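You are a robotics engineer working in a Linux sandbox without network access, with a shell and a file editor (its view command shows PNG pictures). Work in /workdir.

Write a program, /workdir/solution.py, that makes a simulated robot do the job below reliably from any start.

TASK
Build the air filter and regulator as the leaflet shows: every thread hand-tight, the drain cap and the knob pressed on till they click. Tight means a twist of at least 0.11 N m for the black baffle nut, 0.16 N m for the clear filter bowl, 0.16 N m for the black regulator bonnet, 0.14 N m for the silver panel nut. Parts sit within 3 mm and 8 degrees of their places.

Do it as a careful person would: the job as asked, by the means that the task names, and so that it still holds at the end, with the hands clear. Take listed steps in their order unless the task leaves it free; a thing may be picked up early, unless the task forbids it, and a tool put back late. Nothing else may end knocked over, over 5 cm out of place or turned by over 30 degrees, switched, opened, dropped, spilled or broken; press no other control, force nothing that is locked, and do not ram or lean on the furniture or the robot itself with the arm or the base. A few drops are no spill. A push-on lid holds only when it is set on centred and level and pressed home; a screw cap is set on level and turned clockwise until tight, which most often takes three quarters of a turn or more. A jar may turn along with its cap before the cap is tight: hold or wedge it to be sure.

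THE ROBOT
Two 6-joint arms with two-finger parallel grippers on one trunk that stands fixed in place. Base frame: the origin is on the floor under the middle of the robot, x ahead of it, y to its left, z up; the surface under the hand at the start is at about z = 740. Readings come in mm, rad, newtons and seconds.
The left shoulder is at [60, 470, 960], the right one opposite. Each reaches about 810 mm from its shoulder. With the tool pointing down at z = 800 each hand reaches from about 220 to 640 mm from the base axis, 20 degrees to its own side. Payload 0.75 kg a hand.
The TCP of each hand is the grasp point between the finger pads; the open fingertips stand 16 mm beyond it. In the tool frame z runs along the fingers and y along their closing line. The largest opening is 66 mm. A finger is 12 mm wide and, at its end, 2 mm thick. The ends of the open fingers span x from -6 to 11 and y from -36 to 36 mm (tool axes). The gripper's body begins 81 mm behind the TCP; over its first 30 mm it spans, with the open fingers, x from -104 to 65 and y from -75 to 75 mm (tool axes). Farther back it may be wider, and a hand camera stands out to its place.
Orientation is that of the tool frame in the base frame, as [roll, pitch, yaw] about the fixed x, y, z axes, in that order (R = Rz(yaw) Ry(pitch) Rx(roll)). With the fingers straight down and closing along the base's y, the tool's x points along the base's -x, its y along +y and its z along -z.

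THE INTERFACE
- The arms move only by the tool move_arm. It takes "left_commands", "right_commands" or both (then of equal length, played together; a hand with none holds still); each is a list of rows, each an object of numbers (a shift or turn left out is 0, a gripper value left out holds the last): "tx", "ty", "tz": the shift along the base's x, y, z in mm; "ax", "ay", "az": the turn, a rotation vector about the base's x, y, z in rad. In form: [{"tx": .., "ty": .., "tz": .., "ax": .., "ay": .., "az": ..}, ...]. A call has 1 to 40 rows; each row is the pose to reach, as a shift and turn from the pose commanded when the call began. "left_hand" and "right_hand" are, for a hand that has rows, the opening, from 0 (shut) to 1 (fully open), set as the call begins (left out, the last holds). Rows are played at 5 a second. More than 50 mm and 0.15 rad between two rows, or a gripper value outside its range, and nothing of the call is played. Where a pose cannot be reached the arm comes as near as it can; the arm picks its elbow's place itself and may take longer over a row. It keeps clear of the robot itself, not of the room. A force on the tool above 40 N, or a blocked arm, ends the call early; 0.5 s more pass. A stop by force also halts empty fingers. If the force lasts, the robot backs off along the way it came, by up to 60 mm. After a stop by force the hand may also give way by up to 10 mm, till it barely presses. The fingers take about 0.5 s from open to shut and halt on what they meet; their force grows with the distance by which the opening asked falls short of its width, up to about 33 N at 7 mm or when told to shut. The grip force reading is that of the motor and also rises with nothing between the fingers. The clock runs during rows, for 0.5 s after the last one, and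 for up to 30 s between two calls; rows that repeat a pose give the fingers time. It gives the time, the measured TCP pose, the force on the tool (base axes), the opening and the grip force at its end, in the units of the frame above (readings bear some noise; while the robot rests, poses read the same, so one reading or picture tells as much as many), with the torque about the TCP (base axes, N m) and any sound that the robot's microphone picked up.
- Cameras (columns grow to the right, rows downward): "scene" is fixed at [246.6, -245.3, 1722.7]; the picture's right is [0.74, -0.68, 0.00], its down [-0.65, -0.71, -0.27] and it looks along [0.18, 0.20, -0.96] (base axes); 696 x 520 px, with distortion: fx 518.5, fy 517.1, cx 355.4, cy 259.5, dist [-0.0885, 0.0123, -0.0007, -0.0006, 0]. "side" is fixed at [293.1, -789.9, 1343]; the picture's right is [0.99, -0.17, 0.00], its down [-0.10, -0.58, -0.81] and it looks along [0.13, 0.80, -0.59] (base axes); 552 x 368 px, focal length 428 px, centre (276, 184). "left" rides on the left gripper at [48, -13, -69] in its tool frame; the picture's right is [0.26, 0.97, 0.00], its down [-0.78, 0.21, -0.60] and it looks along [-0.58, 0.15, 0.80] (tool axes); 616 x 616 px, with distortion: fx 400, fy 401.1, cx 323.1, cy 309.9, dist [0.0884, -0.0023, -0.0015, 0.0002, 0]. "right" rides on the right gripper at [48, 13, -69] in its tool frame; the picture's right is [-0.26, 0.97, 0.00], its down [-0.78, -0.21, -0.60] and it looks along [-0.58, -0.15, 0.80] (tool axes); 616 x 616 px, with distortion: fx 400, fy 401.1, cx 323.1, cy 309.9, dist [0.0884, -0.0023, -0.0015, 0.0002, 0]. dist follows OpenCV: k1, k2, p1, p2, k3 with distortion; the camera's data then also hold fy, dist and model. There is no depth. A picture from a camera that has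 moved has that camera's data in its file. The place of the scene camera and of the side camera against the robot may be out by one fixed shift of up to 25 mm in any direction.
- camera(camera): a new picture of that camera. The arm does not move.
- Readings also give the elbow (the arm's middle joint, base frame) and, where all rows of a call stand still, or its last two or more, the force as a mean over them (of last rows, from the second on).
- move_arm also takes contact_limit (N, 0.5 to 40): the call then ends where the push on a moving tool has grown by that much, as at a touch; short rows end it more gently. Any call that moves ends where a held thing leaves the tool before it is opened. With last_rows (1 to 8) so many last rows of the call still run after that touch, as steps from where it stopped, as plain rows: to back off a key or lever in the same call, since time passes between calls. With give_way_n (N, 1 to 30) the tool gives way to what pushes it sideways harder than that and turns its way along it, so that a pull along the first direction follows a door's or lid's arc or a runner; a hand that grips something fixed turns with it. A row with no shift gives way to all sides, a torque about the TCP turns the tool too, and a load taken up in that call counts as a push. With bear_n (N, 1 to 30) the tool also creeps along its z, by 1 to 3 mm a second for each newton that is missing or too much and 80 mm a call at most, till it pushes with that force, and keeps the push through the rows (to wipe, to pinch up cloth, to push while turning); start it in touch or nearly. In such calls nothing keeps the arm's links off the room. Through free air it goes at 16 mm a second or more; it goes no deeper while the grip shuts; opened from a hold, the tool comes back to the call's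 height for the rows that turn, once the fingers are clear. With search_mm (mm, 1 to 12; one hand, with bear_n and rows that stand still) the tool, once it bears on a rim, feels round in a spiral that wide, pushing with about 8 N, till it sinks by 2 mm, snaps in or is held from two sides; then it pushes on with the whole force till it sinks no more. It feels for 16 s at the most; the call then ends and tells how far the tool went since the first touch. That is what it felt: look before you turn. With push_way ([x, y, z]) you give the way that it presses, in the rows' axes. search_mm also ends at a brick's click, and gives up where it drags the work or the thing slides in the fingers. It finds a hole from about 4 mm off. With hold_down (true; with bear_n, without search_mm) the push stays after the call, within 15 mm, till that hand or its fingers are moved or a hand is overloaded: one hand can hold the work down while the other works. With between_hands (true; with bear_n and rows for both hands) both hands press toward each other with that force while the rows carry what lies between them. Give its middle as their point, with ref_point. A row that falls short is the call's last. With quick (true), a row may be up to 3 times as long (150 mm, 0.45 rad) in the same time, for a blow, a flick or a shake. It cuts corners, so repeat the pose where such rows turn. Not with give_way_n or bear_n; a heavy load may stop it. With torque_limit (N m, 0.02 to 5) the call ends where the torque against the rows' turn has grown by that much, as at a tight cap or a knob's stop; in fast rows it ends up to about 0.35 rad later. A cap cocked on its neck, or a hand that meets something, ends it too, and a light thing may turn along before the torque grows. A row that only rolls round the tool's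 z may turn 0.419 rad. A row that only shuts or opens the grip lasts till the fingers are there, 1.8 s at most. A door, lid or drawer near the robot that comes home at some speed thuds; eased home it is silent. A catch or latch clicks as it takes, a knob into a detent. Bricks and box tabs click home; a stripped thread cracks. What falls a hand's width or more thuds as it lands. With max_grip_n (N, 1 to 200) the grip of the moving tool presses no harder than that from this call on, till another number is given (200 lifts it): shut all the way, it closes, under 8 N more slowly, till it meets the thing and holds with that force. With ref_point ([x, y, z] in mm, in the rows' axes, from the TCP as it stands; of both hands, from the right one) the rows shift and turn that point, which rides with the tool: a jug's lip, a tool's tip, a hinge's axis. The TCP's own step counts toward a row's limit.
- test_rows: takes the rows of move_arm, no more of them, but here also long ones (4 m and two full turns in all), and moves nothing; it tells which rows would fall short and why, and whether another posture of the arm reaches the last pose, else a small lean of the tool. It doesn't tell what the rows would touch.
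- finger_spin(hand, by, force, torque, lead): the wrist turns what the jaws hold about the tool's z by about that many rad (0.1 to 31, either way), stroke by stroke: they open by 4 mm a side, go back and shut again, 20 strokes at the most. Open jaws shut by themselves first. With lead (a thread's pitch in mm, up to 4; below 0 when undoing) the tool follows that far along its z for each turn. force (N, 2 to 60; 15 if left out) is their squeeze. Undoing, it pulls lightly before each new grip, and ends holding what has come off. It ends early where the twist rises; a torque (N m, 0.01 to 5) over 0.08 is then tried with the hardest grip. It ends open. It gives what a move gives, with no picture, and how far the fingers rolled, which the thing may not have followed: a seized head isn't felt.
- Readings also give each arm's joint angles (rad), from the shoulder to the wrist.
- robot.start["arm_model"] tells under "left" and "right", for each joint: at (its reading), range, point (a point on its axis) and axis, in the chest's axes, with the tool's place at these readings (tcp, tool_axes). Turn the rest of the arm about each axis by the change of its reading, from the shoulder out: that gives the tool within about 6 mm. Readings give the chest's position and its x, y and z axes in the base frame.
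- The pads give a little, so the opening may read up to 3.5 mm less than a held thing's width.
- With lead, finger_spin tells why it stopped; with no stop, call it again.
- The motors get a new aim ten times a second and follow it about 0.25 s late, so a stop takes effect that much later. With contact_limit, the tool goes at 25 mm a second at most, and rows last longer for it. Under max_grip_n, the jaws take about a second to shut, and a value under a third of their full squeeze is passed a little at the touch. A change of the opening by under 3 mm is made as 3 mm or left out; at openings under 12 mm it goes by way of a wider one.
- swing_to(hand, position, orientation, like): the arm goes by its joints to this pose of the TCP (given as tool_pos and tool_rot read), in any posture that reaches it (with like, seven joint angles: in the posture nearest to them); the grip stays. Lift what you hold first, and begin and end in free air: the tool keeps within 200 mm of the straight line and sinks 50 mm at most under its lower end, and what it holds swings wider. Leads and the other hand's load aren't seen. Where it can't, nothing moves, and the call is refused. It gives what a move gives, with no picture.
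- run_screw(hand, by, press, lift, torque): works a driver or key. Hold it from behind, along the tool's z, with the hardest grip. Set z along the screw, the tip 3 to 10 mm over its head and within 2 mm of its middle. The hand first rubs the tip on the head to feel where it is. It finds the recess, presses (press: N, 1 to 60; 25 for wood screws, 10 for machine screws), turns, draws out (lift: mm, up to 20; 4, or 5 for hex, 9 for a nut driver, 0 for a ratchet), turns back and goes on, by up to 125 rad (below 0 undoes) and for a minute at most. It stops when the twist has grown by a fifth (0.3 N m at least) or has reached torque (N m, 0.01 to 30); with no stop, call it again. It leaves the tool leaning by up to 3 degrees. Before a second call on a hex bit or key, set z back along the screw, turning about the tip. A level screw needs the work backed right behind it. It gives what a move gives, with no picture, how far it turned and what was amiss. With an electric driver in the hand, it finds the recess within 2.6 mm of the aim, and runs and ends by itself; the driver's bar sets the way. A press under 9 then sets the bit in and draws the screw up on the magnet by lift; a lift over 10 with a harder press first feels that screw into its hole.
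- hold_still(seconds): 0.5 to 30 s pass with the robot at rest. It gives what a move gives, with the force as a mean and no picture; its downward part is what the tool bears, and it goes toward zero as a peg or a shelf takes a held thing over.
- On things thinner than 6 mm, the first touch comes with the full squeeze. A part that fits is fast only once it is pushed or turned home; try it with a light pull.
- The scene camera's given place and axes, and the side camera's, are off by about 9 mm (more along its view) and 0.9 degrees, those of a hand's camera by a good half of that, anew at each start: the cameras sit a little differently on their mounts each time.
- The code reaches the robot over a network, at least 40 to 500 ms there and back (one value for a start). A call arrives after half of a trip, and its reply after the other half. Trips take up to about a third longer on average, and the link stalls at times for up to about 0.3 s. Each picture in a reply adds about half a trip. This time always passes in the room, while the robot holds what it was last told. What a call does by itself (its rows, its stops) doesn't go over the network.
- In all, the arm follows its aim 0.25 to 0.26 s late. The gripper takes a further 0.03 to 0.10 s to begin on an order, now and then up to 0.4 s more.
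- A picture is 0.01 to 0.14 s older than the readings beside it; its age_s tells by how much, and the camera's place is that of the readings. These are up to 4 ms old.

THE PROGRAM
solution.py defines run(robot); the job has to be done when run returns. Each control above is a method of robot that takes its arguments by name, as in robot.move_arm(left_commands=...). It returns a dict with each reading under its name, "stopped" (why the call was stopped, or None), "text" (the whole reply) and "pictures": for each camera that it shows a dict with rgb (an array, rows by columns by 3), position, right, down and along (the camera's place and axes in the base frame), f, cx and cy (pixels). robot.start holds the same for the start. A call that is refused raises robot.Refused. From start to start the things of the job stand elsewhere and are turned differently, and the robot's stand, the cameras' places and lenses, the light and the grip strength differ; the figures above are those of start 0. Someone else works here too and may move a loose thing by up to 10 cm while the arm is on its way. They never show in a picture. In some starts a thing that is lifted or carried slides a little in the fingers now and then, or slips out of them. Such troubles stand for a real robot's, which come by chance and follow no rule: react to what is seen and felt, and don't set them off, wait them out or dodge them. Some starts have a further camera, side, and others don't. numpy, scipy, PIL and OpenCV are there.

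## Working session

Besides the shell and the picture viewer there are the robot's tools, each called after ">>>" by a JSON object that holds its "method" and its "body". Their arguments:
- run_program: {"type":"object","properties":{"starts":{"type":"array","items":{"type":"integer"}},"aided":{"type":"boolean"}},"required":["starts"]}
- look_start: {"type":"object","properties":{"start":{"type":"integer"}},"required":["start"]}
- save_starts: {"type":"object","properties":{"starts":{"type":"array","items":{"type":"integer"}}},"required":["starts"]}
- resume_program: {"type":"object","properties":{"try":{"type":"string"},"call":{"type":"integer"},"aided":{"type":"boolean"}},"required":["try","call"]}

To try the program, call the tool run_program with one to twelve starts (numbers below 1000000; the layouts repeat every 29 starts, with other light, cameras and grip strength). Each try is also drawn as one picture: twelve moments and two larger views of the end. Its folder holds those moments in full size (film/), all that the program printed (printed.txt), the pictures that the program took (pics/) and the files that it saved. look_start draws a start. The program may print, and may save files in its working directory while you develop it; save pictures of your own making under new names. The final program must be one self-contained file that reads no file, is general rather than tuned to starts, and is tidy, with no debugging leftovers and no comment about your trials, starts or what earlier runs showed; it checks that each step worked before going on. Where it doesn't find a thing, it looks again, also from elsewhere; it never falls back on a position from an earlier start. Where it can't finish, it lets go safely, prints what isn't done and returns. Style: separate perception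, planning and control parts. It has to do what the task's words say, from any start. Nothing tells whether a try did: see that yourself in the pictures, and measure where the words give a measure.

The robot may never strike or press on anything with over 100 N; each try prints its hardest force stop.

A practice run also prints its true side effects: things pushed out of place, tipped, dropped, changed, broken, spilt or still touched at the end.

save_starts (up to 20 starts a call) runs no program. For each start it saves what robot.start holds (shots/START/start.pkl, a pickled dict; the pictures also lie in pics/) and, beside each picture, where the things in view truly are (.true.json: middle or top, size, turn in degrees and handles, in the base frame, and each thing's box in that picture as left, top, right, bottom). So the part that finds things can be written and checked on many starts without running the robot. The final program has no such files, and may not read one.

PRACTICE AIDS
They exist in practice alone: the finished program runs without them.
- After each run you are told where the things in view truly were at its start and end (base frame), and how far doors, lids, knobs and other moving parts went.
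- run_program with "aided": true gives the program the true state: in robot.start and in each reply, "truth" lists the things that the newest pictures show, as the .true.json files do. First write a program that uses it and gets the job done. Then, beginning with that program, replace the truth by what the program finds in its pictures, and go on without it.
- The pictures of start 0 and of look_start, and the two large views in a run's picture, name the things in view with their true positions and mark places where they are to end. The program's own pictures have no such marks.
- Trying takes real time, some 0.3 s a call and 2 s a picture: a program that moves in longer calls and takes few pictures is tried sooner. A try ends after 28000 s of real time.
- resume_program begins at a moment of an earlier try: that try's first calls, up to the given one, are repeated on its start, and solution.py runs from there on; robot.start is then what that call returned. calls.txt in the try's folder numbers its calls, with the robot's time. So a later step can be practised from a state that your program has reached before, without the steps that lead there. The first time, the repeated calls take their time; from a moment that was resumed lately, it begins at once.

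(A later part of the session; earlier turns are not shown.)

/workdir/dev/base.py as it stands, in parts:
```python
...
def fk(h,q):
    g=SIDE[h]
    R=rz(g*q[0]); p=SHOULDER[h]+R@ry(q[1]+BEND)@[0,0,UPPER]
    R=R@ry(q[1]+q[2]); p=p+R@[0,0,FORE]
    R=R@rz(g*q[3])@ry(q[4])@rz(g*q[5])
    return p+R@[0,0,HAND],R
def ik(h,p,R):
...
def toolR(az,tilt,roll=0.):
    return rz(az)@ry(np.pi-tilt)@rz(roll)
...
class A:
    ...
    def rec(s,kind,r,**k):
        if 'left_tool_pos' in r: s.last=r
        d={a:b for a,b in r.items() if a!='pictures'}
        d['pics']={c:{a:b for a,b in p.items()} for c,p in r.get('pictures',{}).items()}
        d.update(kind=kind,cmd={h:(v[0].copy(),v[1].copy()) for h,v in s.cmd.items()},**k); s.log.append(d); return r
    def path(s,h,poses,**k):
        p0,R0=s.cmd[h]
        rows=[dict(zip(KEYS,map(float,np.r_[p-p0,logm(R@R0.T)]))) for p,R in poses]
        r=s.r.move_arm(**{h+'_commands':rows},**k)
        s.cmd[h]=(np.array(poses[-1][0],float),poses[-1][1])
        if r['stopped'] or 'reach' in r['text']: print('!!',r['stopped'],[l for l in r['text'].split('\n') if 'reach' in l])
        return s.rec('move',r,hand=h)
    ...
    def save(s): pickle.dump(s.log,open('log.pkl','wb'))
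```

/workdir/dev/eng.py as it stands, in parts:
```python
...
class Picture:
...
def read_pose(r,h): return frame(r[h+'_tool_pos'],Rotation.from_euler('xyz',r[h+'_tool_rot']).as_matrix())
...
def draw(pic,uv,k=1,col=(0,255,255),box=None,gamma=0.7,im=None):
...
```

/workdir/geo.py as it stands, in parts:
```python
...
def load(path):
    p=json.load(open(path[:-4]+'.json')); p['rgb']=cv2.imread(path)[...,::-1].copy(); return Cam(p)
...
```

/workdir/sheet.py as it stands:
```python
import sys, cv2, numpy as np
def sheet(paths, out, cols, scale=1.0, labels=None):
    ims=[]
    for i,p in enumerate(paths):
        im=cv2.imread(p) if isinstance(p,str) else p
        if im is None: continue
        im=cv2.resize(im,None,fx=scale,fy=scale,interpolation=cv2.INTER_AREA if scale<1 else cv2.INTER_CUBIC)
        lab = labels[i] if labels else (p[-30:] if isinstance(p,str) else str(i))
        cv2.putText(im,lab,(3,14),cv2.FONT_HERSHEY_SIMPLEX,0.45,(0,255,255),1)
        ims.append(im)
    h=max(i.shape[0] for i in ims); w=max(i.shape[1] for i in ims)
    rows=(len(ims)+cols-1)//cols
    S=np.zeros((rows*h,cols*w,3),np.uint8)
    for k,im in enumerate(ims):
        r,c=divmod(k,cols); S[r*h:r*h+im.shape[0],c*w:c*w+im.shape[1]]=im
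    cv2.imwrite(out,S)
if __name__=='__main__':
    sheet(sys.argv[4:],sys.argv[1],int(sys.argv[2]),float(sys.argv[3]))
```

>>> {"method": "run_program", "body": {"starts": [0,1]}}

```text
start 0: the program ran to its end; ended at 230 s after 233 calls; force stops 0; side effects: none; picture: runs/008_start0/film.png
truly, at the start (base frame, mm): red bowl seal middle [345.0, 70.0, 761.0], turned -90.0 degrees; white swirl vane middle [345.0, 150.0, 758.0], turned -90.0 degrees; bronze filter element middle [345.0, 225.0, 768.0], turned -90.0 degrees; black bowl guard middle [465.0, 225.0, 782.0], turned -90.0 degrees; small valve spring middle [379.0, -295.0, 763.0], turned -123.0 degrees; brass poppet middle [414.0, -179.0, 767.0], turned 104.0 degrees; white valve seat middle [345.0, -350.0, 763.0], turned -90.0 degrees; black diaphragm middle [285.0, -377.0, 755.0], turned -58.0 degrees; green main spring middle [308.0, -112.0, 768.0], turned 42.0 degrees; steel spring button middle [562.0, -354.0, 759.0], turned 127.0 degrees; black baffle nut middle [423.0, 87.0, 759.0], turned -124.0 degrees; clear filter bowl middle [540.0, 140.0, 800.0], turned -90.0 degrees; orange drain cap middle [430.0, 145.0, 759.0], turned -90.0 degrees; black regulator bonnet middle [499.0, -386.0, 778.0], turned -69.0 degrees; silver panel nut middle [631.0, -289.0, 745.0], turned -159.0 degrees; blue adjusting knob middle [587.0, -120.0, 767.0], turned -140.0 degrees
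truly, at the end (base frame, mm): red bowl seal middle [345.0, 70.0, 761.0], turned -90.0 degrees; white swirl vane middle [345.0, 150.0, 758.0], turned -90.0 degrees; bronze filter element middle [345.0, 225.0, 768.0], turned -90.0 degrees; black bowl guard middle [465.0, 225.0, 782.0], turned -90.0 degrees; small valve spring middle [379.0, -295.0, 763.0], turned -123.0 degrees; brass poppet middle [414.0, -179.0, 767.0], turned 104.0 degrees; white valve seat middle [345.0, -350.0, 763.0], turned -90.0 degrees; black diaphragm middle [285.0, -377.0, 755.0], turned -58.0 degrees; green main spring middle [308.0, -112.0, 768.0], turned 42.0 degrees; steel spring button middle [562.0, -354.0, 759.0], turned 127.0 degrees; black baffle nut middle [423.0, 87.0, 759.0], turned -124.0 degrees; clear filter bowl middle [540.0, 140.0, 800.0], turned -90.0 degrees; orange drain cap middle [430.0, 145.0, 759.0], turned -90.0 degrees; black regulator bonnet middle [499.0, -386.0, 778.0], turned -69.0 degrees; silver panel nut middle [631.0, -289.0, 745.0], turned -159.0 degrees; blue adjusting knob middle [587.0, -120.0, 767.0], turned -140.0 degrees
time_s: 1.7
left_tool_pos: [250.7, 327.8, 1045.5]
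left_tool_rot: [3.133, -0.017, 3.142]
left_ft_force: [5.5, -5.4, 4.7]
left_wrist_torque: [0.12, 0.22, 0.01]
left_grip_width: 66.0
left_grasp_force: 0.1
left_joint angles: [0.637, -0.386, 0.0, 2.007, 0.003, 1.541, 0.637]
left_elbow: [14.2, 504.0, 1260.1]
right_tool_pos: [309.6, -173.0, 1060.7]
right_tool_rot: [-3.131, -0.007, 3.142]
right_ft_force: [-1.9, -2.5, -1.2]
right_wrist_torque: [0.18, -0.14, 0.0]
right_grip_width: 66.0
right_grasp_force: 0.0
right_joint angles: [0.873, 0.105, 0.0, 1.438, 0.0, 1.611, 0.871]
right_elbow: [118.0, -400.9, 1252.2]
chest position: [-0.0, 0.0, 960.1]
chest axes: [[1.0, 0.0, 0.0], [0.0, 1.0, 0.0], [0.0, 0.0, 1.0]]
{'stopped': None, 'text': 'right hand would fall short: row 2 (row 2: the arm is stretched; short by 716.0 mm and 0.0 rad; no clear posture reaches the last pose from here)', 'right hand would fall short': 'row 2 (row 2: the arm is stretched; short by 716.0 mm and 0.0 rad; no clear posture reaches the last pose from here)', 'pictures': {}}
real 138.5757601261139

start 1: the program ran to its end; ended at 231 s after 233 calls; force stops 0; side effects: none; picture: runs/008_start1/film.png
truly, at the start (base frame, mm): red bowl seal middle [345.0, 170.0, 761.0], turned -90.0 degrees; white swirl vane middle [345.0, 250.0, 758.0], turned -90.0 degrees; bronze filter element middle [345.0, 325.0, 768.0], turned -90.0 degrees; black bowl guard middle [465.0, 325.0, 782.0], turned -90.0 degrees; small valve spring middle [420.0, -84.0, 763.0], turned 77.0 degrees; brass poppet middle [305.0, -144.0, 767.0], turned -13.0 degrees; white valve seat middle [345.0, -250.0, 763.0], turned -90.0 degrees; black diaphragm middle [288.0, -240.0, 757.0], turned -82.0 degrees; green main spring middle [468.0, -244.0, 768.0], turned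 -4.0 degrees; steel spring button middle [281.0, -297.0, 747.0], turned -134.0 degrees; black baffle nut middle [409.0, 191.0, 759.0], turned 95.0 degrees; clear filter bowl middle [540.0, 240.0, 800.0], turned -90.0 degrees; orange drain cap middle [430.0, 245.0, 759.0], turned -90.0 degrees; black regulator bonnet middle [567.0, -356.0, 766.0], turned -77.0 degrees; silver panel nut middle [619.0, -222.0, 745.0], turned -101.0 degrees; blue adjusting knob middle [521.0, -142.0, 767.0], turned -176.0 degrees
truly, at the end (base frame, mm): red bowl seal middle [345.0, 170.0, 761.0], turned -90.0 degrees; white swirl vane middle [345.0, 250.0, 758.0], turned -90.0 degrees; bronze filter element middle [345.0, 325.0, 768.0], turned -90.0 degrees; black bowl guard middle [465.0, 325.0, 782.0], turned -90.0 degrees; small valve spring middle [420.0, -84.0, 763.0], turned 77.0 degrees; brass poppet middle [305.0, -144.0, 767.0], turned -13.0 degrees; white valve seat middle [345.0, -250.0, 763.0], turned -90.0 degrees; black diaphragm middle [288.0, -240.0, 757.0], turned -82.0 degrees; green main spring middle [468.0, -244.0, 768.0], turned -4.0 degrees; steel spring button middle [281.0, -297.0, 747.0], turned -134.0 degrees; black baffle nut middle [409.0, 191.0, 759.0], turned 95.0 degrees; clear filter bowl middle [540.0, 240.0, 800.0], turned -90.0 degrees; orange drain cap middle [430.0, 245.0, 759.0], turned -90.0 degrees; black regulator bonnet middle [567.0, -356.0, 766.0], turned -77.0 degrees; silver panel nut middle [619.0, -222.0, 745.0], turned -101.0 degrees; blue adjusting knob middle [521.0, -142.0, 767.0], turned -176.0 degrees
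time_s: 1.6
left_tool_pos: [250.6, 328.4, 1045.4]
left_tool_rot: [3.131, -0.019, 3.14]
left_ft_force: [5.8, -5.1, 3.6]
left_wrist_torque: [0.22, 0.23, 0.02]
left_grip_width: 66.1
left_grasp_force: 0.0
left_joint angles: [0.635, -0.386, 0.0, 2.007, 0.003, 1.543, 0.634]
left_elbow: [12.8, 504.2, 1259.8]
right_tool_pos: [325.2, -139.8, 1028.2]
right_tool_rot: [-3.133, -0.009, 3.141]
right_ft_force: [0.2, -0.5, 0.2]
right_wrist_torque: [0.06, -0.04, 0.02]
right_grip_width: 66.1
right_grasp_force: 0.0
right_joint angles: [0.894, 0.229, 0.0, 1.377, 0.002, 1.548, 0.892]
right_elbow: [139.0, -372.0, 1239.2]
chest position: [-0.1, 0.1, 959.7]
chest axes: [[1.0, 0.0, 0.0], [0.0, 1.0, 0.0], [0.0, 0.0, 1.0]]
{'stopped': None, 'text': 'right hand would fall short: row 2 (row 2: the arm is stretched; short by 736.0 mm and 0.0 rad; no clear posture reaches the last pose from here)', 'right hand would fall short': 'row 2 (row 2: the arm is stretched; short by 736.0 mm and 0.0 rad; no clear posture reaches the last pose from here)', 'pictures': {}}
real 138.0872459411621
```

```bash
cd /workdir; cat > /tmp/t.py <<'E'
import sys; sys.path[:0]=['dev','.']
from eng import *
import base
W,H=620,170
im=np.full((6*H,3*W,3),255,'u1')
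for run,col in (('008_start0',(255,0,0)),('008_start1',(0,0,255))):
    L=pickle.load(open(f'runs/{run}/log.pkl','rb'))
    for k in range(3):
        D=[d for d in L if d.get('k')==k]; h='right'
        q=np.array([base.ik(h,read_pose(d,h)[:3,3],read_pose(d,h)[:3,:3]) for d in D]); c=np.array([base.ik(h,*d['cmd'][h]) for d in D])
        e=(q-c)*1e3; dq=np.diff(q,axis=0)*1e3; dc=np.diff(c,axis=0)*1e3
        print(run,k,q[0])
        for j in range(6):
            up=(dq[:,j]>2)&(dc[:,j]>0); dn=(dq[:,j]<-2)&(dc[:,j]<0)
            st=np.array([d['kind']=='still' for d in D[1:]])
            print('  j',j,'up %.1f+-%.1f (%d)  dn %.1f+-%.1f (%d)'%(e[1:,j][up].mean(),e[1:,j][up].std(),up.sum(),e[1:,j][dn].mean(),e[1:,j][dn].std(),dn.sum()),'creep',dq[st,j].round(1))
            c0=c[:,j].mean()
            for a,col2 in (((c[:,j]-c0)*1e3,(150,150,150)),((q[:,j]-c0)*1e3,col)):
                pts=np.c_[k*W+np.arange(len(a))*8+5,j*H+H/2-a*(1.6 if j in(0,4) else 1.1 if j<3 else .8)].astype(np.int32)
                cv2.polylines(im,[pts],False,col2,1,cv2.LINE_AA)
cv2.imwrite('v/a.png',im)
E
python3 /tmp/t.py 2>&1 | grep -v -i warn
```

```text
008_start0 0 [ 0.72  0.53  1.29 -0.01  1.1   0.02]
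  j 0 up -2.6+-1.5 (23)  dn 3.9+-1.1 (17) creep [-0.5  0.  -0.1  0.2  1.7  0. ]
  j 1 up 5.3+-2.3 (14)  dn 47.0+-2.3 (10) creep [-0.   0.   0.1  0.2 -2.3  0. ]
  j 2 up 0.9+-3.3 (23)  dn 12.3+-4.0 (19) creep [-1.   0.  -0.1 -0.4 -0.3  0. ]
  j 3 up -4.1+-2.8 (26)  dn 1.8+-2.4 (32) creep [ 0.3  0.   1.7 -0.  -2.   0. ]
  j 4 up -1.9+-2.7 (18)  dn 3.3+-3.4 (21) creep [ 1.2  0.  -0.1  0.2 -0.2  0. ]
  j 5 up -4.1+-3.3 (30)  dn 4.8+-3.1 (25) creep [-2.5  0.  -2.9  0.2  7.5  0. ]
008_start0 1 [ 0.88  0.58  1.36 -0.46  0.79  0.83]
  j 0 up -3.0+-1.0 (22)  dn 3.4+-1.9 (22) creep [ 1.7  0.4  0.   0.  -0.3  0. ]
  j 1 up 5.3+-2.2 (12)  dn 47.3+-2.6 (19) creep [ 2.1 -0.8  0.   0.   0.3  0. ]
  j 2 up 3.0+-3.3 (23)  dn 11.4+-4.7 (22) creep [-5.2  1.8  0.   0.  -1.9  0. ]
  j 3 up -0.7+-3.7 (29)  dn 4.3+-3.7 (19) creep [ 1.3 -2.6  0.   0.   1.6  0. ]
  j 4 up -0.7+-4.1 (19)  dn 4.7+-3.8 (19) creep [11.5 -2.1  0.   0.   3.7  0. ]
  j 5 up -3.8+-3.8 (26)  dn 3.7+-4.0 (26) creep [-1.3  2.5  0.   0.  -0.3  0. ]
008_start0 2 [0.57 0.09 2.15 0.01 0.95 0.08]
  j 0 up -2.6+-2.0 (24)  dn 2.9+-2.2 (21) creep [ 0.2  0.   0.1  0.  -0.1  0. ]
  j 1 up -0.8+-2.2 (17)  dn 31.3+-4.2 (17) creep [-0.2  0.  -1.4  0.   4.   0. ]
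  j 2 up -2.1+-2.0 (19)  dn 11.7+-3.0 (13) creep [ 0.3  0.   1.4  0.  -2.4  0. ]
  j 3 up -2.6+-1.7 (24)  dn 2.6+-2.5 (32) creep [ 0.   0.   0.1  0.  -0.1  0. ]
  j 4 up -2.7+-3.1 (20)  dn 3.1+-2.7 (20) creep [-0.1  0.   0.1  0.   2.4  0. ]
  j 5 up -3.7+-3.6 (25)  dn 3.6+-3.5 (30) creep [ 0.1  0.   2.   0.  -1.1  0. ]
008_start1 0 [ 0.72  0.53  1.29 -0.01  1.1   0.02]
  j 0 up -2.4+-1.2 (24)  dn 2.5+-1.1 (19) creep [ 1.3  0.  -0.5  0.  -0.1  0. ]
  j 1 up 4.7+-2.1 (11)  dn 45.9+-1.7 (10) creep [-1.6  0.   0.   0.  -0.2  0. ]
  j 2 up 1.8+-2.7 (21)  dn 13.2+-3.5 (22) creep [ 0.3  0.  -0.   0.   0.4  0. ]
  j 3 up -3.9+-3.3 (25)  dn 2.4+-2.7 (31) creep [-5.   0.   0.6  0.   0.   0. ]
  j 4 up -1.7+-2.9 (22)  dn 3.6+-3.1 (24) creep [ 1.1  0.  -0.1  0.  -0.2  0. ]
  j 5 up -4.8+-3.6 (28)  dn 3.8+-4.1 (25) creep [-2.4  0.  -2.7  0.  -0.1  0. ]
008_start1 1 [ 0.88  0.58  1.35 -0.44  0.8   0.82]
  j 0 up -2.6+-1.1 (19)  dn 2.4+-0.9 (21) creep [ 0.6  0.  -0.8  0.1 -0.7  0. ]
  j 1 up 4.5+-1.6 (9)  dn 50.0+-1.5 (17) creep [ 0.6  0.  -1.3  0.1 -2.3 -0.1]
  j 2 up -0.2+-3.3 (27)  dn 12.1+-2.5 (25) creep [-1.   0.   1.2 -0.6  1.1 -0.2]
  j 3 up -0.5+-3.7 (29)  dn 6.0+-3.0 (20) creep [-0.6  0.   2.8  0.1  1.9  0.1]
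  j 4 up -0.8+-3.2 (21)  dn 4.5+-3.7 (20) creep [ 2.4  0.  -2.   0.5 -1.3  0.2]
  j 5 up -3.0+-3.4 (25)  dn 3.3+-4.1 (26) creep [-0.1  0.  -3.5 -0.1 -2.2 -0.2]
008_start1 2 [0.57 0.09 2.15 0.02 0.95 0.07]
  j 0 up -2.0+-1.9 (27)  dn 3.2+-2.2 (22) creep [ 0.2  0.   0.1 -0.3  0.5  0. ]
  j 1 up -0.7+-1.6 (15)  dn 34.1+-2.0 (16) creep [ 1.1  0.  -1.  -0.1  0.1  0. ]
  j 2 up -1.5+-2.2 (19)  dn 11.2+-2.9 (15) creep [-0.5  0.   0.8  0.2  0.7  0. ]
  j 3 up -2.1+-3.0 (27)  dn 2.8+-2.5 (31) creep [ 0.2  0.   0.1 -0.  -0.6  0. ]
  j 4 up -2.2+-3.8 (20)  dn 3.6+-2.7 (18) creep [ 1.5  0.  -0.8 -0.1 -1.   0. ]
  j 5 up -2.5+-3.5 (26)  dn 2.9+-4.4 (30) creep [ 0.1  0.   2.1 -0.3 -3.1  0. ]
```

View /workdir/v/a.png

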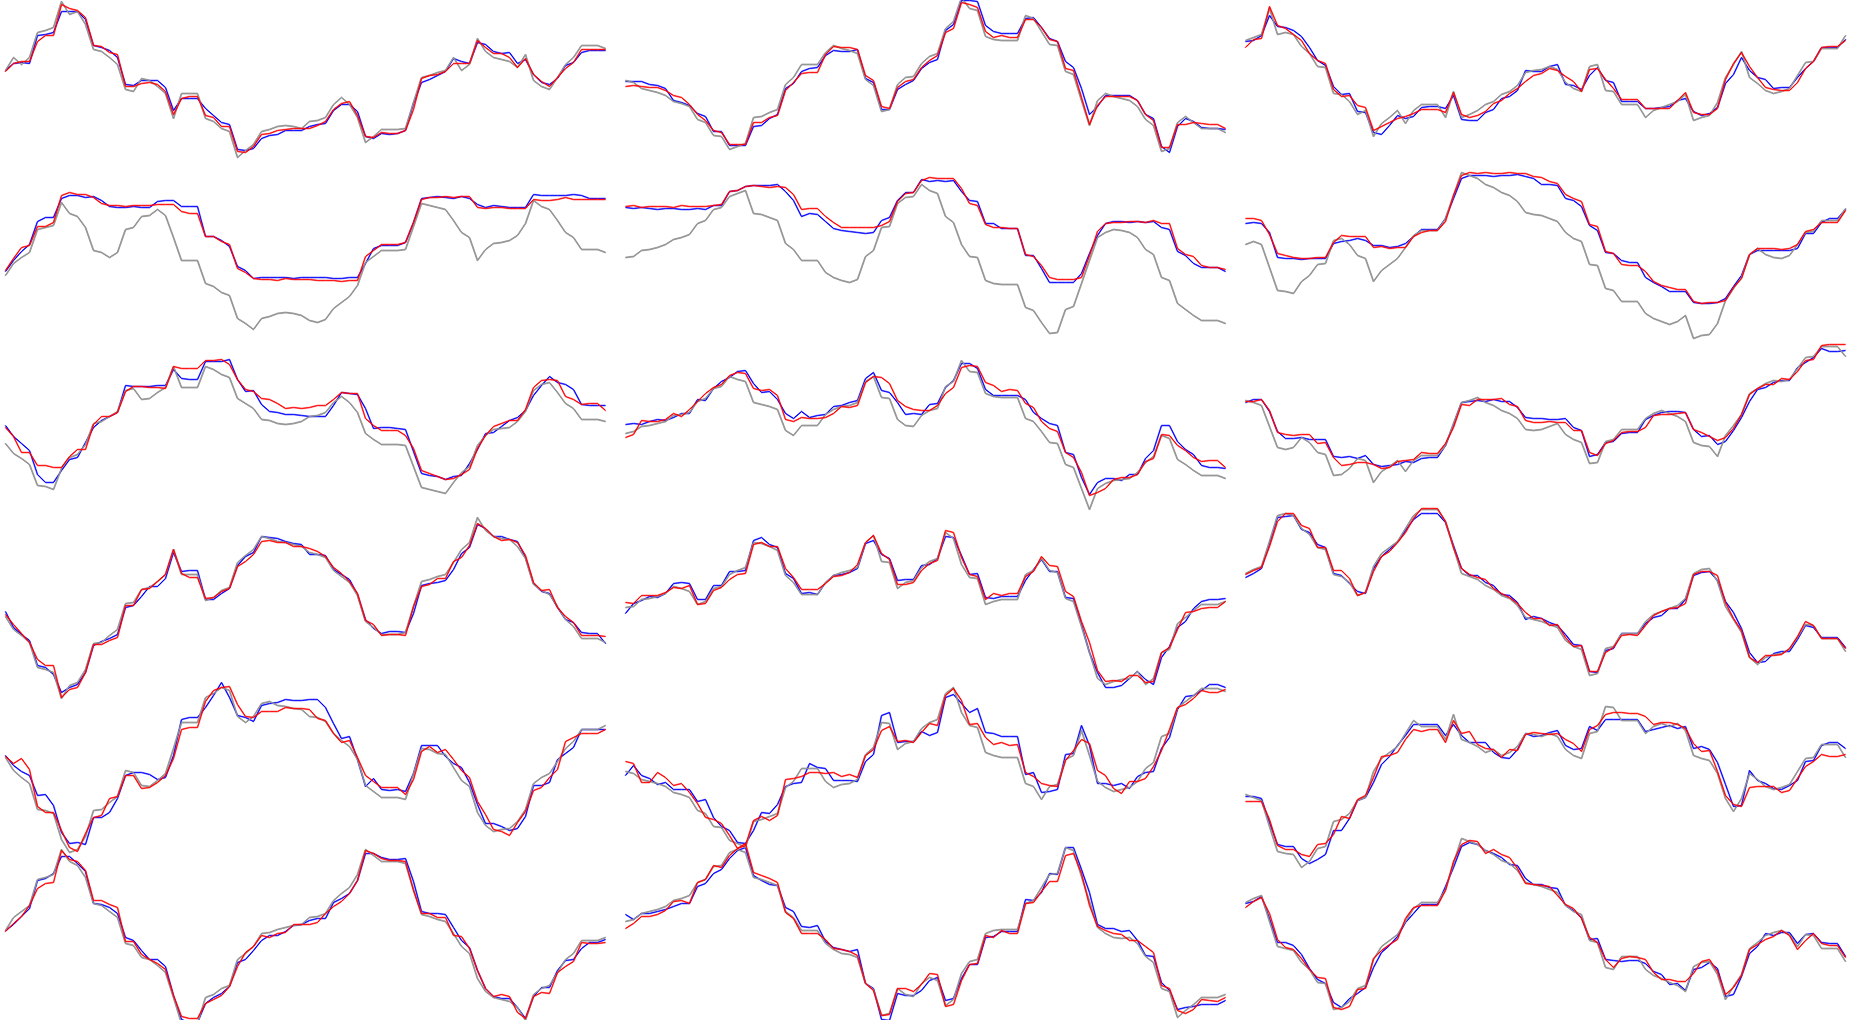

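```bash
cd /workdir && cat > dev/e5.py <<'E'
def swing(a,h,p,R):
    e=Rot.from_matrix(R).as_euler('xyz').round(3); p=np.round(p,1)
    r=a.r.swing_to(hand=h,position=[float(x) for x in p],orientation=[float(x) for x in e])
    a.cmd[h]=(np.array(p,float),Rot.from_euler('xyz',e).as_matrix()); return a.rec('swing',r,hand=h)
def run(robot):
    a=A(robot); rng=np.random.default_rng(0); t0=time.time()
    r=swing(a,'left',[250,330,1050],toolR(0,0))
    swing(a,'right',[480,-60,930.],toolR(0.5,0.45)); c=ik('right',*a.cmd['right'])
    s=np.array([1,1,-1,1,1,1.])
    c=c+s*.06; a.path('right',[fk('right',c-s*.03),fk('right',c)]+[fk('right',c)]*3)
    for i in range(16):
        c=c+s*.0005; a.path('right',[fk('right',c)]*4); a.log[-1]['k']=0
    for i in range(8):
        c=c+s*.004; a.path('right',[fk('right',c)]); a.log[-1]['k']=1
        for j in range(2): a.rec('still',robot.hold_still(seconds=.5),k=1)
    for i in range(16):
        c=c+np.array([.0005,0,0,0,0,0]); a.path('right',[fk('right',c)]*4); a.log[-1]['k']=2
    for i in range(16):
        a.path('right',[fk('right',c)]*2); a.log[-1]['k']=3
    c=c-s*.06; a.path('right',[fk('right',c+s*.03),fk('right',c)]+[fk('right',c)]*3)
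    for i in range(16):
        a.path('right',[fk('right',c-s*.001*j) for j in (1,2,3,4,4,4,4)]); c=c-s*.004; a.log[-1]['k']=4
    print('real',time.time()-t0)
    a.save()
E
cat dev/base.py dev/e5.py > solution.py; cat > /tmp/t.py <<'E'
import sys; sys.path[:0]=['dev','.']
from eng import *
import base
L=pickle.load(open(sorted(glob.glob('runs/*/log.pkl'))[-1],'rb'))
for k in range(5):
    D=[d for d in L if d.get('k')==k]; h='right'
    q=np.array([base.ik(h,read_pose(d,h)[:3,3],read_pose(d,h)[:3,:3]) for d in D]); c=np.array([base.ik(h,*d['cmd'][h]) for d in D])
    print(k); np.set_printoptions(precision=1)
    print(((q-c)*1e3).T if k in(1,4) else ((q-q[0])*1e3).T)
    print((np.array([np.array(d['right_tool_pos'])-d['cmd'][h][0] for d in D])).T)
E
```

```text
(no output)
```

>>> {"method": "run_program", "body": {"starts": [0]}}

```text
start 0: the program ran to its end; ended at 119 s after 92 calls; force stops 0; side effects: none; picture: runs/009_start0/film.png
truly, at the start (base frame, mm): red bowl seal middle [345.0, 70.0, 761.0], turned -90.0 degrees; white swirl vane middle [345.0, 150.0, 758.0], turned -90.0 degrees; bronze filter element middle [345.0, 225.0, 768.0], turned -90.0 degrees; black bowl guard middle [465.0, 225.0, 782.0], turned -90.0 degrees; small valve spring middle [379.0, -295.0, 763.0], turned -123.0 degrees; brass poppet middle [414.0, -179.0, 767.0], turned 104.0 degrees; white valve seat middle [345.0, -350.0, 763.0], turned -90.0 degrees; black diaphragm middle [285.0, -377.0, 755.0], turned -58.0 degrees; green main spring middle [308.0, -112.0, 768.0], turned 42.0 degrees; steel spring button middle [562.0, -354.0, 759.0], turned 127.0 degrees; black baffle nut middle [423.0, 87.0, 759.0], turned -124.0 degrees;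 clear filter bowl middle [540.0, 140.0, 800.0], turned -90.0 degrees; orange drain cap middle [430.0, 145.0, 759.0], turned -90.0 degrees; black regulator bonnet middle [499.0, -386.0, 778.0], turned -69.0 degrees; silver panel nut middle [631.0, -289.0, 745.0], turned -159.0 degrees; blue adjusting knob middle [587.0, -120.0, 767.0], turned -140.0 degrees
truly, at the end (base frame, mm): red bowl seal middle [345.0, 70.0, 761.0], turned -90.0 degrees; white swirl vane middle [345.0, 150.0, 758.0], turned -90.0 degrees; bronze filter element middle [345.0, 225.0, 768.0], turned -90.0 degrees; black bowl guard middle [465.0, 225.0, 782.0], turned -90.0 degrees; small valve spring middle [379.0, -295.0, 763.0], turned -123.0 degrees; brass poppet middle [414.0, -179.0, 767.0], turned 104.0 degrees; white valve seat middle [345.0, -350.0, 763.0], turned -90.0 degrees; black diaphragm middle [285.0, -377.0, 755.0], turned -58.0 degrees; green main spring middle [308.0, -112.0, 768.0], turned 42.0 degrees; steel spring button middle [562.0, -354.0, 759.0], turned 127.0 degrees; black baffle nut middle [423.0, 87.0, 759.0], turned -124.0 degrees; clear filter bowl middle [540.0, 140.0, 800.0], turned -90.0 degrees; orange drain cap middle [430.0, 145.0, 759.0], turned -90.0 degrees; black regulator bonnet middle [499.0, -386.0, 778.0], turned -69.0 degrees; silver panel nut middle [631.0, -289.0, 745.0], turned -159.0 degrees; blue adjusting knob middle [587.0, -120.0, 767.0], turned -140.0 degrees
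real 69.05108404159546
```

```bash
cd /workdir && python3 /tmp/t.py
```

```text
0
[[ 0.   1.5  1.5  3.5  3.5  3.9  5.2  5.2  6.5  6.7  6.7  6.6  6.7  6.8  8.9  8.9]
 [ 0.   0.9  0.9  2.8  2.8  2.6  1.6  1.6  2.2  5.6  5.6  7.   7.   7.   7.2  7.2]
 [ 0.  -0.3 -0.3 -2.1 -2.1 -1.7 -0.9 -0.9 -1.8 -5.7 -5.7 -7.  -8.  -7.3 -6.9 -6.9]
 [ 0.  -0.7 -0.7 -0.4 -0.4 -0.6  2.2  2.2  0.2  8.3  8.3  9.4  9.4  9.3 10.  10. ]
 [ 0.  -0.5 -0.5  1.4  1.4  1.3  0.3  0.3  1.4  9.4  9.4 11.1 12.1 11.4 10.6 10.6]
 [ 0.   1.8  1.8  3.7  3.7  4.2  3.8  3.8  7.1  7.   7.   6.4  6.4  6.6  4.5  4.5]]
[[-0.  -0.2  0.  -0.6 -0.3 -0.2 -0.9 -0.6 -0.6 -1.8 -1.6 -1.4 -1.1 -0.9 -1.6 -1.4]
 [-4.7 -4.3 -4.6 -4.  -4.3 -4.4 -3.9 -4.1 -4.1 -4.  -4.3 -4.5 -4.6 -4.9 -4.2 -4.5]
 [-8.4 -8.6 -8.5 -8.9 -8.7 -8.6 -8.1 -8.  -7.8 -9.  -8.8 -9.1 -8.7 -8.7 -8.8 -8.6]]
1
[[-3.3 -3.1 -3.1 -4.8 -2.6 -2.6 -4.5 -4.1 -4.1 -4.  -4.  -4.  -3.5 -3.  -3.  -3.8 -3.6 -3.6 -2.2 -2.2 -2.2 -1.2 -1.9 -1.5]
 [ 1.1  1.4  1.4  6.4  6.2  6.2  4.5  5.1  5.1  3.1  3.1  3.1  6.3  8.9  8.9  4.4  4.5  4.5  5.9  7.3  7.3  2.6  3.4  2.3]
 [19.2 18.7 18.7 11.8 12.  12.  16.9 15.6 15.6 16.3 16.3 16.3 11.1  7.6  7.6 12.9 12.8 12.8 13.  10.5 10.5 16.2 14.3 16.9]
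 [ 0.9  0.9  0.9  3.9  2.1  2.1  0.7  1.9  1.9 -1.1 -1.1 -1.1 -0.1 -1.3 -1.3  0.2  0.1  0.1 -0.4  0.7  0.7 -5.5 -3.  -4.3]
 [-3.  -2.7 -2.7  3.2  3.8  3.8 -1.6 -0.2 -0.2 -1.5 -1.5 -1.5  3.2  6.8  6.8  1.3  1.4  1.4  2.8  5.7  5.7  0.3  2.6 -0.5]
 [-3.  -2.9 -2.9 -6.2 -3.1 -3.1 -3.3 -5.4 -5.4 -4.2 -4.2 -4.2 -6.2 -5.  -5.  -6.9 -6.6 -6.6 -6.6 -7.2 -7.2  4.4  2.5  3.5]]
[[-1.5 -1.5 -1.5 -0.9 -1.7 -1.7 -0.8 -1.1 -1.1 -0.7 -0.7 -0.7 -0.8 -0.8 -0.8 -0.7 -0.8 -0.8 -1.6 -1.7 -1.7 -1.4 -1.4 -1.4]
 [-4.6 -4.5 -4.5 -4.6 -4.1 -4.1 -5.  -4.7 -4.7 -4.9 -4.9 -4.9 -4.4 -4.3 -4.3 -4.5 -4.4 -4.4 -4.3 -4.2 -4.2 -4.6 -4.6 -4.6]
 [-7.4 -7.4 -7.4 -8.2 -8.2 -8.2 -8.6 -8.6 -8.6 -7.5 -7.5 -7.5 -7.8 -8.3 -8.3 -7.3 -7.3 -7.3 -8.2 -8.3 -8.3 -7.2 -7.2 -7.2]]
2
[[  0.    1.2   1.2   1.2   2.5   1.9   1.9   1.9   3.7   3.7   3.7   5.2   5.2   6.5   6.5   6.5]
 [  0.    2.9   2.9   2.9   3.4   6.5   6.5   6.5   8.5   8.5   8.5   8.4   8.4   8.7   8.7   8.7]
 [  0.    2.    2.    2.    1.5  -8.2  -8.2  -8.2 -14.2 -14.2 -14.2 -13.2 -13.2 -13.  -13.  -13. ]
 [  0.    1.    1.    1.    0.6   1.4   1.4   1.4   0.2   0.2   0.2  -0.2  -0.2   0.    0.    0. ]
 [  0.   -2.2  -2.2  -2.2  -2.1   5.6   5.6   5.6  10.2  10.2  10.2   8.4   8.4   7.8   7.8   7.8]
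 [  0.    1.2   1.2   1.2   2.7  -0.6  -0.6  -0.6   0.5   0.5   0.5   0.3   0.3  -0.5  -0.5  -0.5]]
[[-1.2 -1.9 -1.6 -1.4 -1.7 -0.6 -0.4 -0.2 -0.2 -0.   0.2 -0.2  0.1 -0.3 -0.1  0.2]
 [-4.7 -4.6 -4.8 -5.  -4.7 -4.4 -4.5 -4.7 -3.9 -4.1 -4.3 -3.8 -4.  -3.7 -3.9 -4.1]
 [-7.2 -9.5 -9.5 -9.5 -9.6 -8.5 -8.5 -8.5 -7.8 -7.8 -7.8 -8.  -8.  -8.2 -8.2 -8.2]]
3
[[0. 0. 0. 0. 0. 0. 0. 0. 0. 0. 0. 0. 0. 0. 0. 0.]
 [0. 0. 0. 0. 0. 0. 0. 0. 0. 0. 0. 0. 0. 0. 0. 0.]
 [0. 0. 0. 0. 0. 0. 0. 0. 0. 0. 0. 0. 0. 0. 0. 0.]
 [0. 0. 0. 0. 0. 0. 0. 0. 0. 0. 0. 0. 0. 0. 0. 0.]
 [0. 0. 0. 0. 0. 0. 0. 0. 0. 0. 0. 0. 0. 0. 0. 0.]
 [0. 0. 0. 0. 0. 0. 0. 0. 0. 0. 0. 0. 0. 0. 0. 0.]]
[[ 0.2  0.2  0.2  0.2  0.2  0.2  0.2  0.2  0.2  0.2  0.2  0.2  0.2  0.2  0.2  0.2]
 [-4.1 -4.1 -4.1 -4.1 -4.1 -4.1 -4.1 -4.1 -4.1 -4.1 -4.1 -4.1 -4.1 -4.1 -4.1 -4.1]
 [-8.2 -8.2 -8.2 -8.2 -8.2 -8.2 -8.2 -8.2 -8.2 -8.2 -8.2 -8.2 -8.2 -8.2 -8.2 -8.2]]
4
[[ 3.   2.   2.6  1.5  1.5  3.5  2.2  0.7  1.3  2.3  1.2  1.4  2.8  2.1  3.8  0.5]
 [53.7 47.8 49.7 46.8 51.1 52.3 49.3 48.1 47.1 46.8 46.2 50.9 49.2 52.1 47.7 52.3]
 [-8.1  6.7  3.1  8.2  3.3 -1.5  0.9  2.9  5.   4.5  6.5  1.3  0.7 -3.6  4.1 -1.2]
 [-2.4  4.6 -1.1 -3.5  4.7  1.3 -0.7  0.9 -1.   0.8  2.2  1.6  0.5  3.5  2.1  6.8]
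 [12.9 -1.1  3.  -2.7  5.8  7.5  4.3  2.7  5.5  3.2 -1.1  4.7  5.  10.7  3.   8.4]
 [ 3.9  5.2  3.   1.6 -0.6  2.6  3.3  1.1  2.  -0.  -3.4 -3.8 -1.9  0.   2.4  1. ]]
[[ -3.   -4.2  -3.6  -2.9  -4.2  -3.9  -3.   -2.7  -3.3  -3.6  -3.2  -3.   -3.2  -3.2  -4.1  -3.1]
 [ -1.7  -1.9  -2.2  -2.8  -2.5  -1.3  -1.8  -2.3  -3.   -1.8  -1.8  -1.8  -1.1  -1.2  -0.7  -1.5]
 [-29.4 -30.4 -30.4 -30.1 -31.6 -30.6 -29.5 -29.5 -29.7 -29.3 -29.4 -30.7 -29.4 -30.  -29.7 -31. ]]
```

```bash
cd /workdir && cat > /tmp/t.py <<'E'
import sys; sys.path[:0]=['dev','.']
from eng import *
import base
L=pickle.load(open(sorted(glob.glob('runs/*/log.pkl'))[-1],'rb'))
for d in [d for d in L if d.get('k')==2][:12]+[d for d in L if d.get('k')==3][:3]+[d for d in L if d.get('k')==4][:4]:
    h='right'
    print(d['right_tool_pos'],d['right_tool_rot'],d['right_joint angles'],d['right_elbow'],d['right_ft_force'],base.ik(h,read_pose(d,h)[:3,3],read_pose(d,h)[:3,:3]).round(4).tolist())
E
python3 /tmp/t.py
```

```text
[424.9, -14.2, 891.4] [3.061, 0.302, -2.705] [0.918, 0.674, 0.0, 1.152, -0.077, 1.012, 0.499] [201.9, -284.1, 1157.0] [-5.1, -6.5, 1.1] [0.9183, 0.673, 1.1538, -0.078, 1.0107, 0.5007]
[424.0, -13.9, 889.1] [3.061, 0.299, -2.705] [0.92, 0.677, 0.0, 1.152, -0.077, 1.012, 0.501] [202.0, -283.9, 1155.9] [-7.1, -10.0, -0.2] [0.9195, 0.6759, 1.1558, -0.0769, 1.0085, 0.5019]
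[424.0, -13.9, 889.1] [3.061, 0.299, -2.705] [0.92, 0.677, 0.0, 1.152, -0.077, 1.012, 0.501] [202.0, -283.9, 1155.9] [-7.0, -9.7, 0.5] [0.9195, 0.6759, 1.1558, -0.0769, 1.0085, 0.5019]
[424.0, -13.9, 889.1] [3.061, 0.299, -2.705] [0.92, 0.677, 0.0, 1.152, -0.077, 1.012, 0.501] [202.0, -283.9, 1155.9] [-8.0, -9.7, 0.7] [0.9195, 0.6759, 1.1558, -0.0769, 1.0085, 0.5019]
[423.5, -13.4, 889.0] [3.061, 0.299, -2.705] [0.92, 0.677, 0.0, 1.152, -0.077, 1.012, 0.503] [201.8, -283.0, 1156.0] [-7.2, -10.2, 0.0] [0.9208, 0.6764, 1.1553, -0.0774, 1.0087, 0.5034]
[424.3, -12.9, 890.1] [3.062, 0.298, -2.703] [0.92, 0.681, 0.0, 1.145, -0.077, 1.018, 0.499] [201.8, -283.0, 1156.0] [-8.5, -12.8, -0.3] [0.9201, 0.6795, 1.1457, -0.0766, 1.0164, 0.5001]
[424.3, -12.9, 890.1] [3.062, 0.298, -2.703] [0.92, 0.681, 0.0, 1.145, -0.077, 1.018, 0.499] [201.8, -283.0, 1156.0] [-8.3, -11.1, -1.3] [0.9201, 0.6795, 1.1457, -0.0766, 1.0164, 0.5001]
[424.3, -12.9, 890.1] [3.062, 0.298, -2.703] [0.92, 0.681, 0.0, 1.145, -0.077, 1.018, 0.499] [201.8, -283.0, 1156.0] [-9.2, -12.0, 0.4] [0.9201, 0.6795, 1.1457, -0.0766, 1.0164, 0.5001]
[424.0, -11.9, 890.8] [3.063, 0.298, -2.702] [0.922, 0.681, 0.0, 1.14, -0.077, 1.021, 0.499] [201.8, -283.0, 1156.0] [-8.6, -12.0, -1.0] [0.922, 0.6815, 1.1396, -0.0778, 1.0209, 0.5012]
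[424.0, -11.9, 890.8] [3.063, 0.298, -2.702] [0.922, 0.681, 0.0, 1.14, -0.077, 1.021, 0.499] [201.8, -283.0, 1156.0] [-9.5, -12.7, -1.2] [0.922, 0.6815, 1.1396, -0.0778, 1.0209, 0.5012]
[424.0, -11.9, 890.8] [3.063, 0.298, -2.702] [0.922, 0.681, 0.0, 1.14, -0.077, 1.021, 0.499] [201.8, -283.0, 1156.0] [-9.0, -12.0, -1.1] [0.922, 0.6815, 1.1396, -0.0778, 1.0209, 0.5012]
[423.4, -11.3, 890.6] [3.063, 0.299, -2.7] [0.923, 0.682, 0.0, 1.14, -0.077, 1.021, 0.499] [202.0, -282.0, 1154.9] [-8.5, -13.8, -0.6] [0.9235, 0.6814, 1.1406, -0.0782, 1.0191, 0.501]
[422.8, -10.8, 890.4] [3.063, 0.299, -2.698] [0.925, 0.682, 0.0, 1.14, -0.077, 1.021, 0.499] [202.0, -282.0, 1154.9] [-4.3, -6.4, 0.9] [0.9248, 0.6817, 1.1409, -0.078, 1.0186, 0.5002]
[422.8, -10.8, 890.4] [3.063, 0.299, -2.698] [0.925, 0.682, 0.0, 1.14, -0.077, 1.021, 0.499] [202.0, -282.0, 1154.9] [-3.7, -6.7, 0.7] [0.9248, 0.6817, 1.1409, -0.078, 1.0186, 0.5002]
[422.8, -10.8, 890.4] [3.063, 0.299, -2.698] [0.925, 0.682, 0.0, 1.14, -0.077, 1.021, 0.499] [202.0, -282.0, 1154.9] [-4.6, -7.3, 0.5] [0.9248, 0.6817, 1.1409, -0.078, 1.0186, 0.5002]
[455.4, -39.6, 889.2] [3.128, 0.351, -2.653] [0.866, 0.66, 0.0, 1.196, -0.138, 0.958, 0.435] [209.9, -293.9, 1161.1] [11.9, 13.4, -1.5] [0.8668, 0.6604, 1.1928, -0.14, 0.9602, 0.4372]
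[456.3, -41.9, 889.4] [3.122, 0.358, -2.656] [0.862, 0.651, 0.0, 1.211, -0.138, 0.944, 0.435] [209.1, -295.9, 1163.1] [10.6, 14.4, -1.3] [0.8618, 0.6506, 1.2117, -0.137, 0.9422, 0.4344]
[459.0, -44.2, 890.7] [3.133, 0.363, -2.647] [0.859, 0.649, 0.0, 1.211, -0.145, 0.944, 0.428] [210.3, -297.1, 1162.8] [9.4, 12.7, -2.3] [0.8584, 0.6485, 1.212, -0.1468, 0.9423, 0.4283]
[461.7, -46.9, 892.3] [3.138, 0.372, -2.642] [0.853, 0.642, 0.0, 1.22, -0.152, 0.935, 0.422] [210.1, -298.9, 1165.1] [7.1, 8.4, -2.5] [0.8533, 0.6415, 1.2212, -0.1532, 0.9325, 0.4229]
```

```bash
cd /workdir && cat dev/fing2.py; python3 - <<'E'
import sys; sys.path[:0]=['dev','.']
from eng import *
from sheet import sheet
L=pickle.load(open('runs/006_start0/log.pkl','rb'))
ims=[]
for d in L:
    if d['kind']=='cam' and d.get('tag') and list(d['pics'])[0]=='right':
        p=Picture(d['pics']['right']); w=d['at']['right_grip_width']; print(d['tag'],w)
        ims.append(draw(p,[],gamma=.45))
sheet(ims[:6],'v/a.png',3,.8)
E
```

```text
import sys; sys.path[:0]=['/workdir/dev','/workdir']
from eng import *
from sheet import sheet
ALL=len(sys.argv)>1
L=pickle.load(open('runs/006_start0/log.pkl','rb'))
Ms={'left':[],'right':[]}; groups={}
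for s in range(40):
    st=pickle.load(open(f'shots/{s}/start.pkl','rb'))
    for h in Ms:
        p=Picture(st['pictures'][h]); Ms[h].append(inverse(read_pose(st,h))@p.pose)
        if s and ALL: groups[(s,h)]=[(st[h+'_grip_width'],p)]
NOM={}
for h in Ms:
    D=np.array([difference(m,Ms[h][0]) for m in Ms[h]]); NOM[h]=nudged(Ms[h][0],D.mean(0)); print(h,D.std(0).round(4)); print(NOM[h].round(4).tolist())
for d in L:
    if d.get('tag')=='finger':
        h=list(d['pics'])[0]; w=d['at'][h+'_grip_width']
        if w>3: groups.setdefault((0,h),[]).append((w,Picture(d['pics'][h])))
# geometry: A(x,y,z) B(x,y,z) C(y) D(x,y at z=-25) E(x,y at z=-5)
g=np.array([5.4,0,15.8, -5.4,0,17.4, 1.2, -13,2, 12,10.])
g0=g.copy()
def lines(g):
    A=g[:3];B=g[3:6];C=A+[0,g[6],0];D=np.r_[g[7:9],-25];E=np.r_[g[9:11],-5]
    return [(A,B,np.linspace(.15,.85,8)),(B,D,np.linspace(.03,1,16)),(C,E,np.linspace(.05,1,14))]
def pts(g,w):
    P=[];T=[]
    for sy in (1,-1):
        for a,b,t in lines(g):
            P.append((a+t[:,None]*(b-a)+[0,w/2,0])*[1,sy,1]); T.append(np.tile(unit(b-a)*[1,sy,1],(len(t),1)))
    return np.vstack(P),np.vstack(T)
def corr(p,M,w,g,reach,sig):
    P,T=pts(g,w); I=inverse(M); uv=p.project_local(apply(I,P)); t=unit(p.project_local(apply(I,P+T*.2))-uv)
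    n=np.c_[-t[:,1],t[:,0]]
    # orient n outward from the finger
    half=len(P)//2; cen=np.r_[np.tile([0,w/2+2,5],(half,1)),np.tile([0,-w/2-2,5],(half,1))]
    n*=np.sign(((uv-p.project_local(apply(I,cen)))*n).sum(1))[:,None]
    off,wt=p.edges(uv,n,reach,sig,sign=np.ones(len(n)),sat=0.1,thr=0.03); wt*=p.inside(uv)
    return uv+off[:,None]*n,n,wt
X={k:np.zeros(6) for k in groups}
S0=np.r_[[3]*3,[.006]*3]
def res(k,x,g,C):
    M=nudged(NOM[k[1]],x); I=inverse(M)
    return np.concatenate([((p.project_local(apply(I,pts(g,w)[0]))-uv)*n).sum(1)*wt for (w,p),(uv,n,wt) in zip(groups[k],C)])
def fitcam(k,g,reach,sig):
    C=[corr(p,nudged(NOM[k[1]],X[k]),w,g,reach,sig) for w,p in groups[k]]
    X[k]=least_squares(lambda x:np.r_[res(k,x,g,C)/.4,x/S0],X[k],loss='soft_l1',x_scale=S0).x
    return C
X[(0,'right')][:3]=[3.2,-3.2,-6.8]
for k in groups:
    for reach,sig in ((45,40),(25,20),(12,8))[2*(k[0]==0):]: fitcam(k,g,reach,sig)
for it in range(7):
    reach=(25,20,12,8,6,4,3)[it]
    Cs={k:fitcam(k,g,reach,reach*.6) for k in groups}
    PR=np.array([.1,.1,.1,.1,.1,.1,10,.01,.01,.01,.01]);H=np.diag(PR); b=PR*(g-g0); tot=[]
    for k in groups:
        r=res(k,X[k],g,Cs[k]); W=1/np.sqrt(1+(r/.5)**2)/.4; tot.append(np.median(abs(r)))
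        Jg=np.array([(res(k,X[k],g+e*1e-3,Cs[k])-r)/1e-3 for e in np.eye(len(g))]).T*W[:,None]
        Jx=np.array([(res(k,X[k]+e*1e-5,g,Cs[k])-r)/1e-5 for e in np.eye(6)]).T*W[:,None]
        Hx=np.linalg.inv(Jx.T@Jx+np.diag(1/S0**2)); bx=Jx.T@(r*W)+X[k]/S0**2
        H+=Jg.T@Jg-Jg.T@Jx@Hx@Jx.T@Jg; b+=Jg.T@(r*W)-Jg.T@Jx@Hx@bx
    g=g-np.linalg.solve(H,b); print(it,g,np.median(tot).round(3),np.max(tot).round(2))
Cs={k:fitcam(k,g,5,3) for k in groups}
A=np.array(list(X.values())); print('mean',A.mean(0).round(4).tolist(),'std',A.std(0).round(4).tolist(), abs(A).max(0).round(3).tolist()); print(X[(0,'left')].round(4).tolist(),X[(0,'right')].round(4).tolist())
for h in Ms:
  for (w,p),C in zip(groups[(0,h)],Cs[(0,h)]): print(h,w,(((p.project_local(apply(inverse(nudged(NOM[h],X[(0,h)])),pts(g,w)[0]))-C[0])*C[1]).sum(1))[::4]) if w in (66,17) else 0
pickle.dump((NOM,X,g),open('dev/fing.pkl','wb'))

ims=[]
for h in Ms:
  for w,p in groups[(0,h)][0:5:2]: ims.append(draw(p,p.project_local(apply(inverse(nudged(NOM[h],X[(0,h)])),pts(g,w)[0]))))
sheet(ims,'v/a.png',3,0.8)
finger 66.0
finger 50.0
finger 33.0
finger 17.0
finger 6.0
finger 0.0
finger 65.6
```

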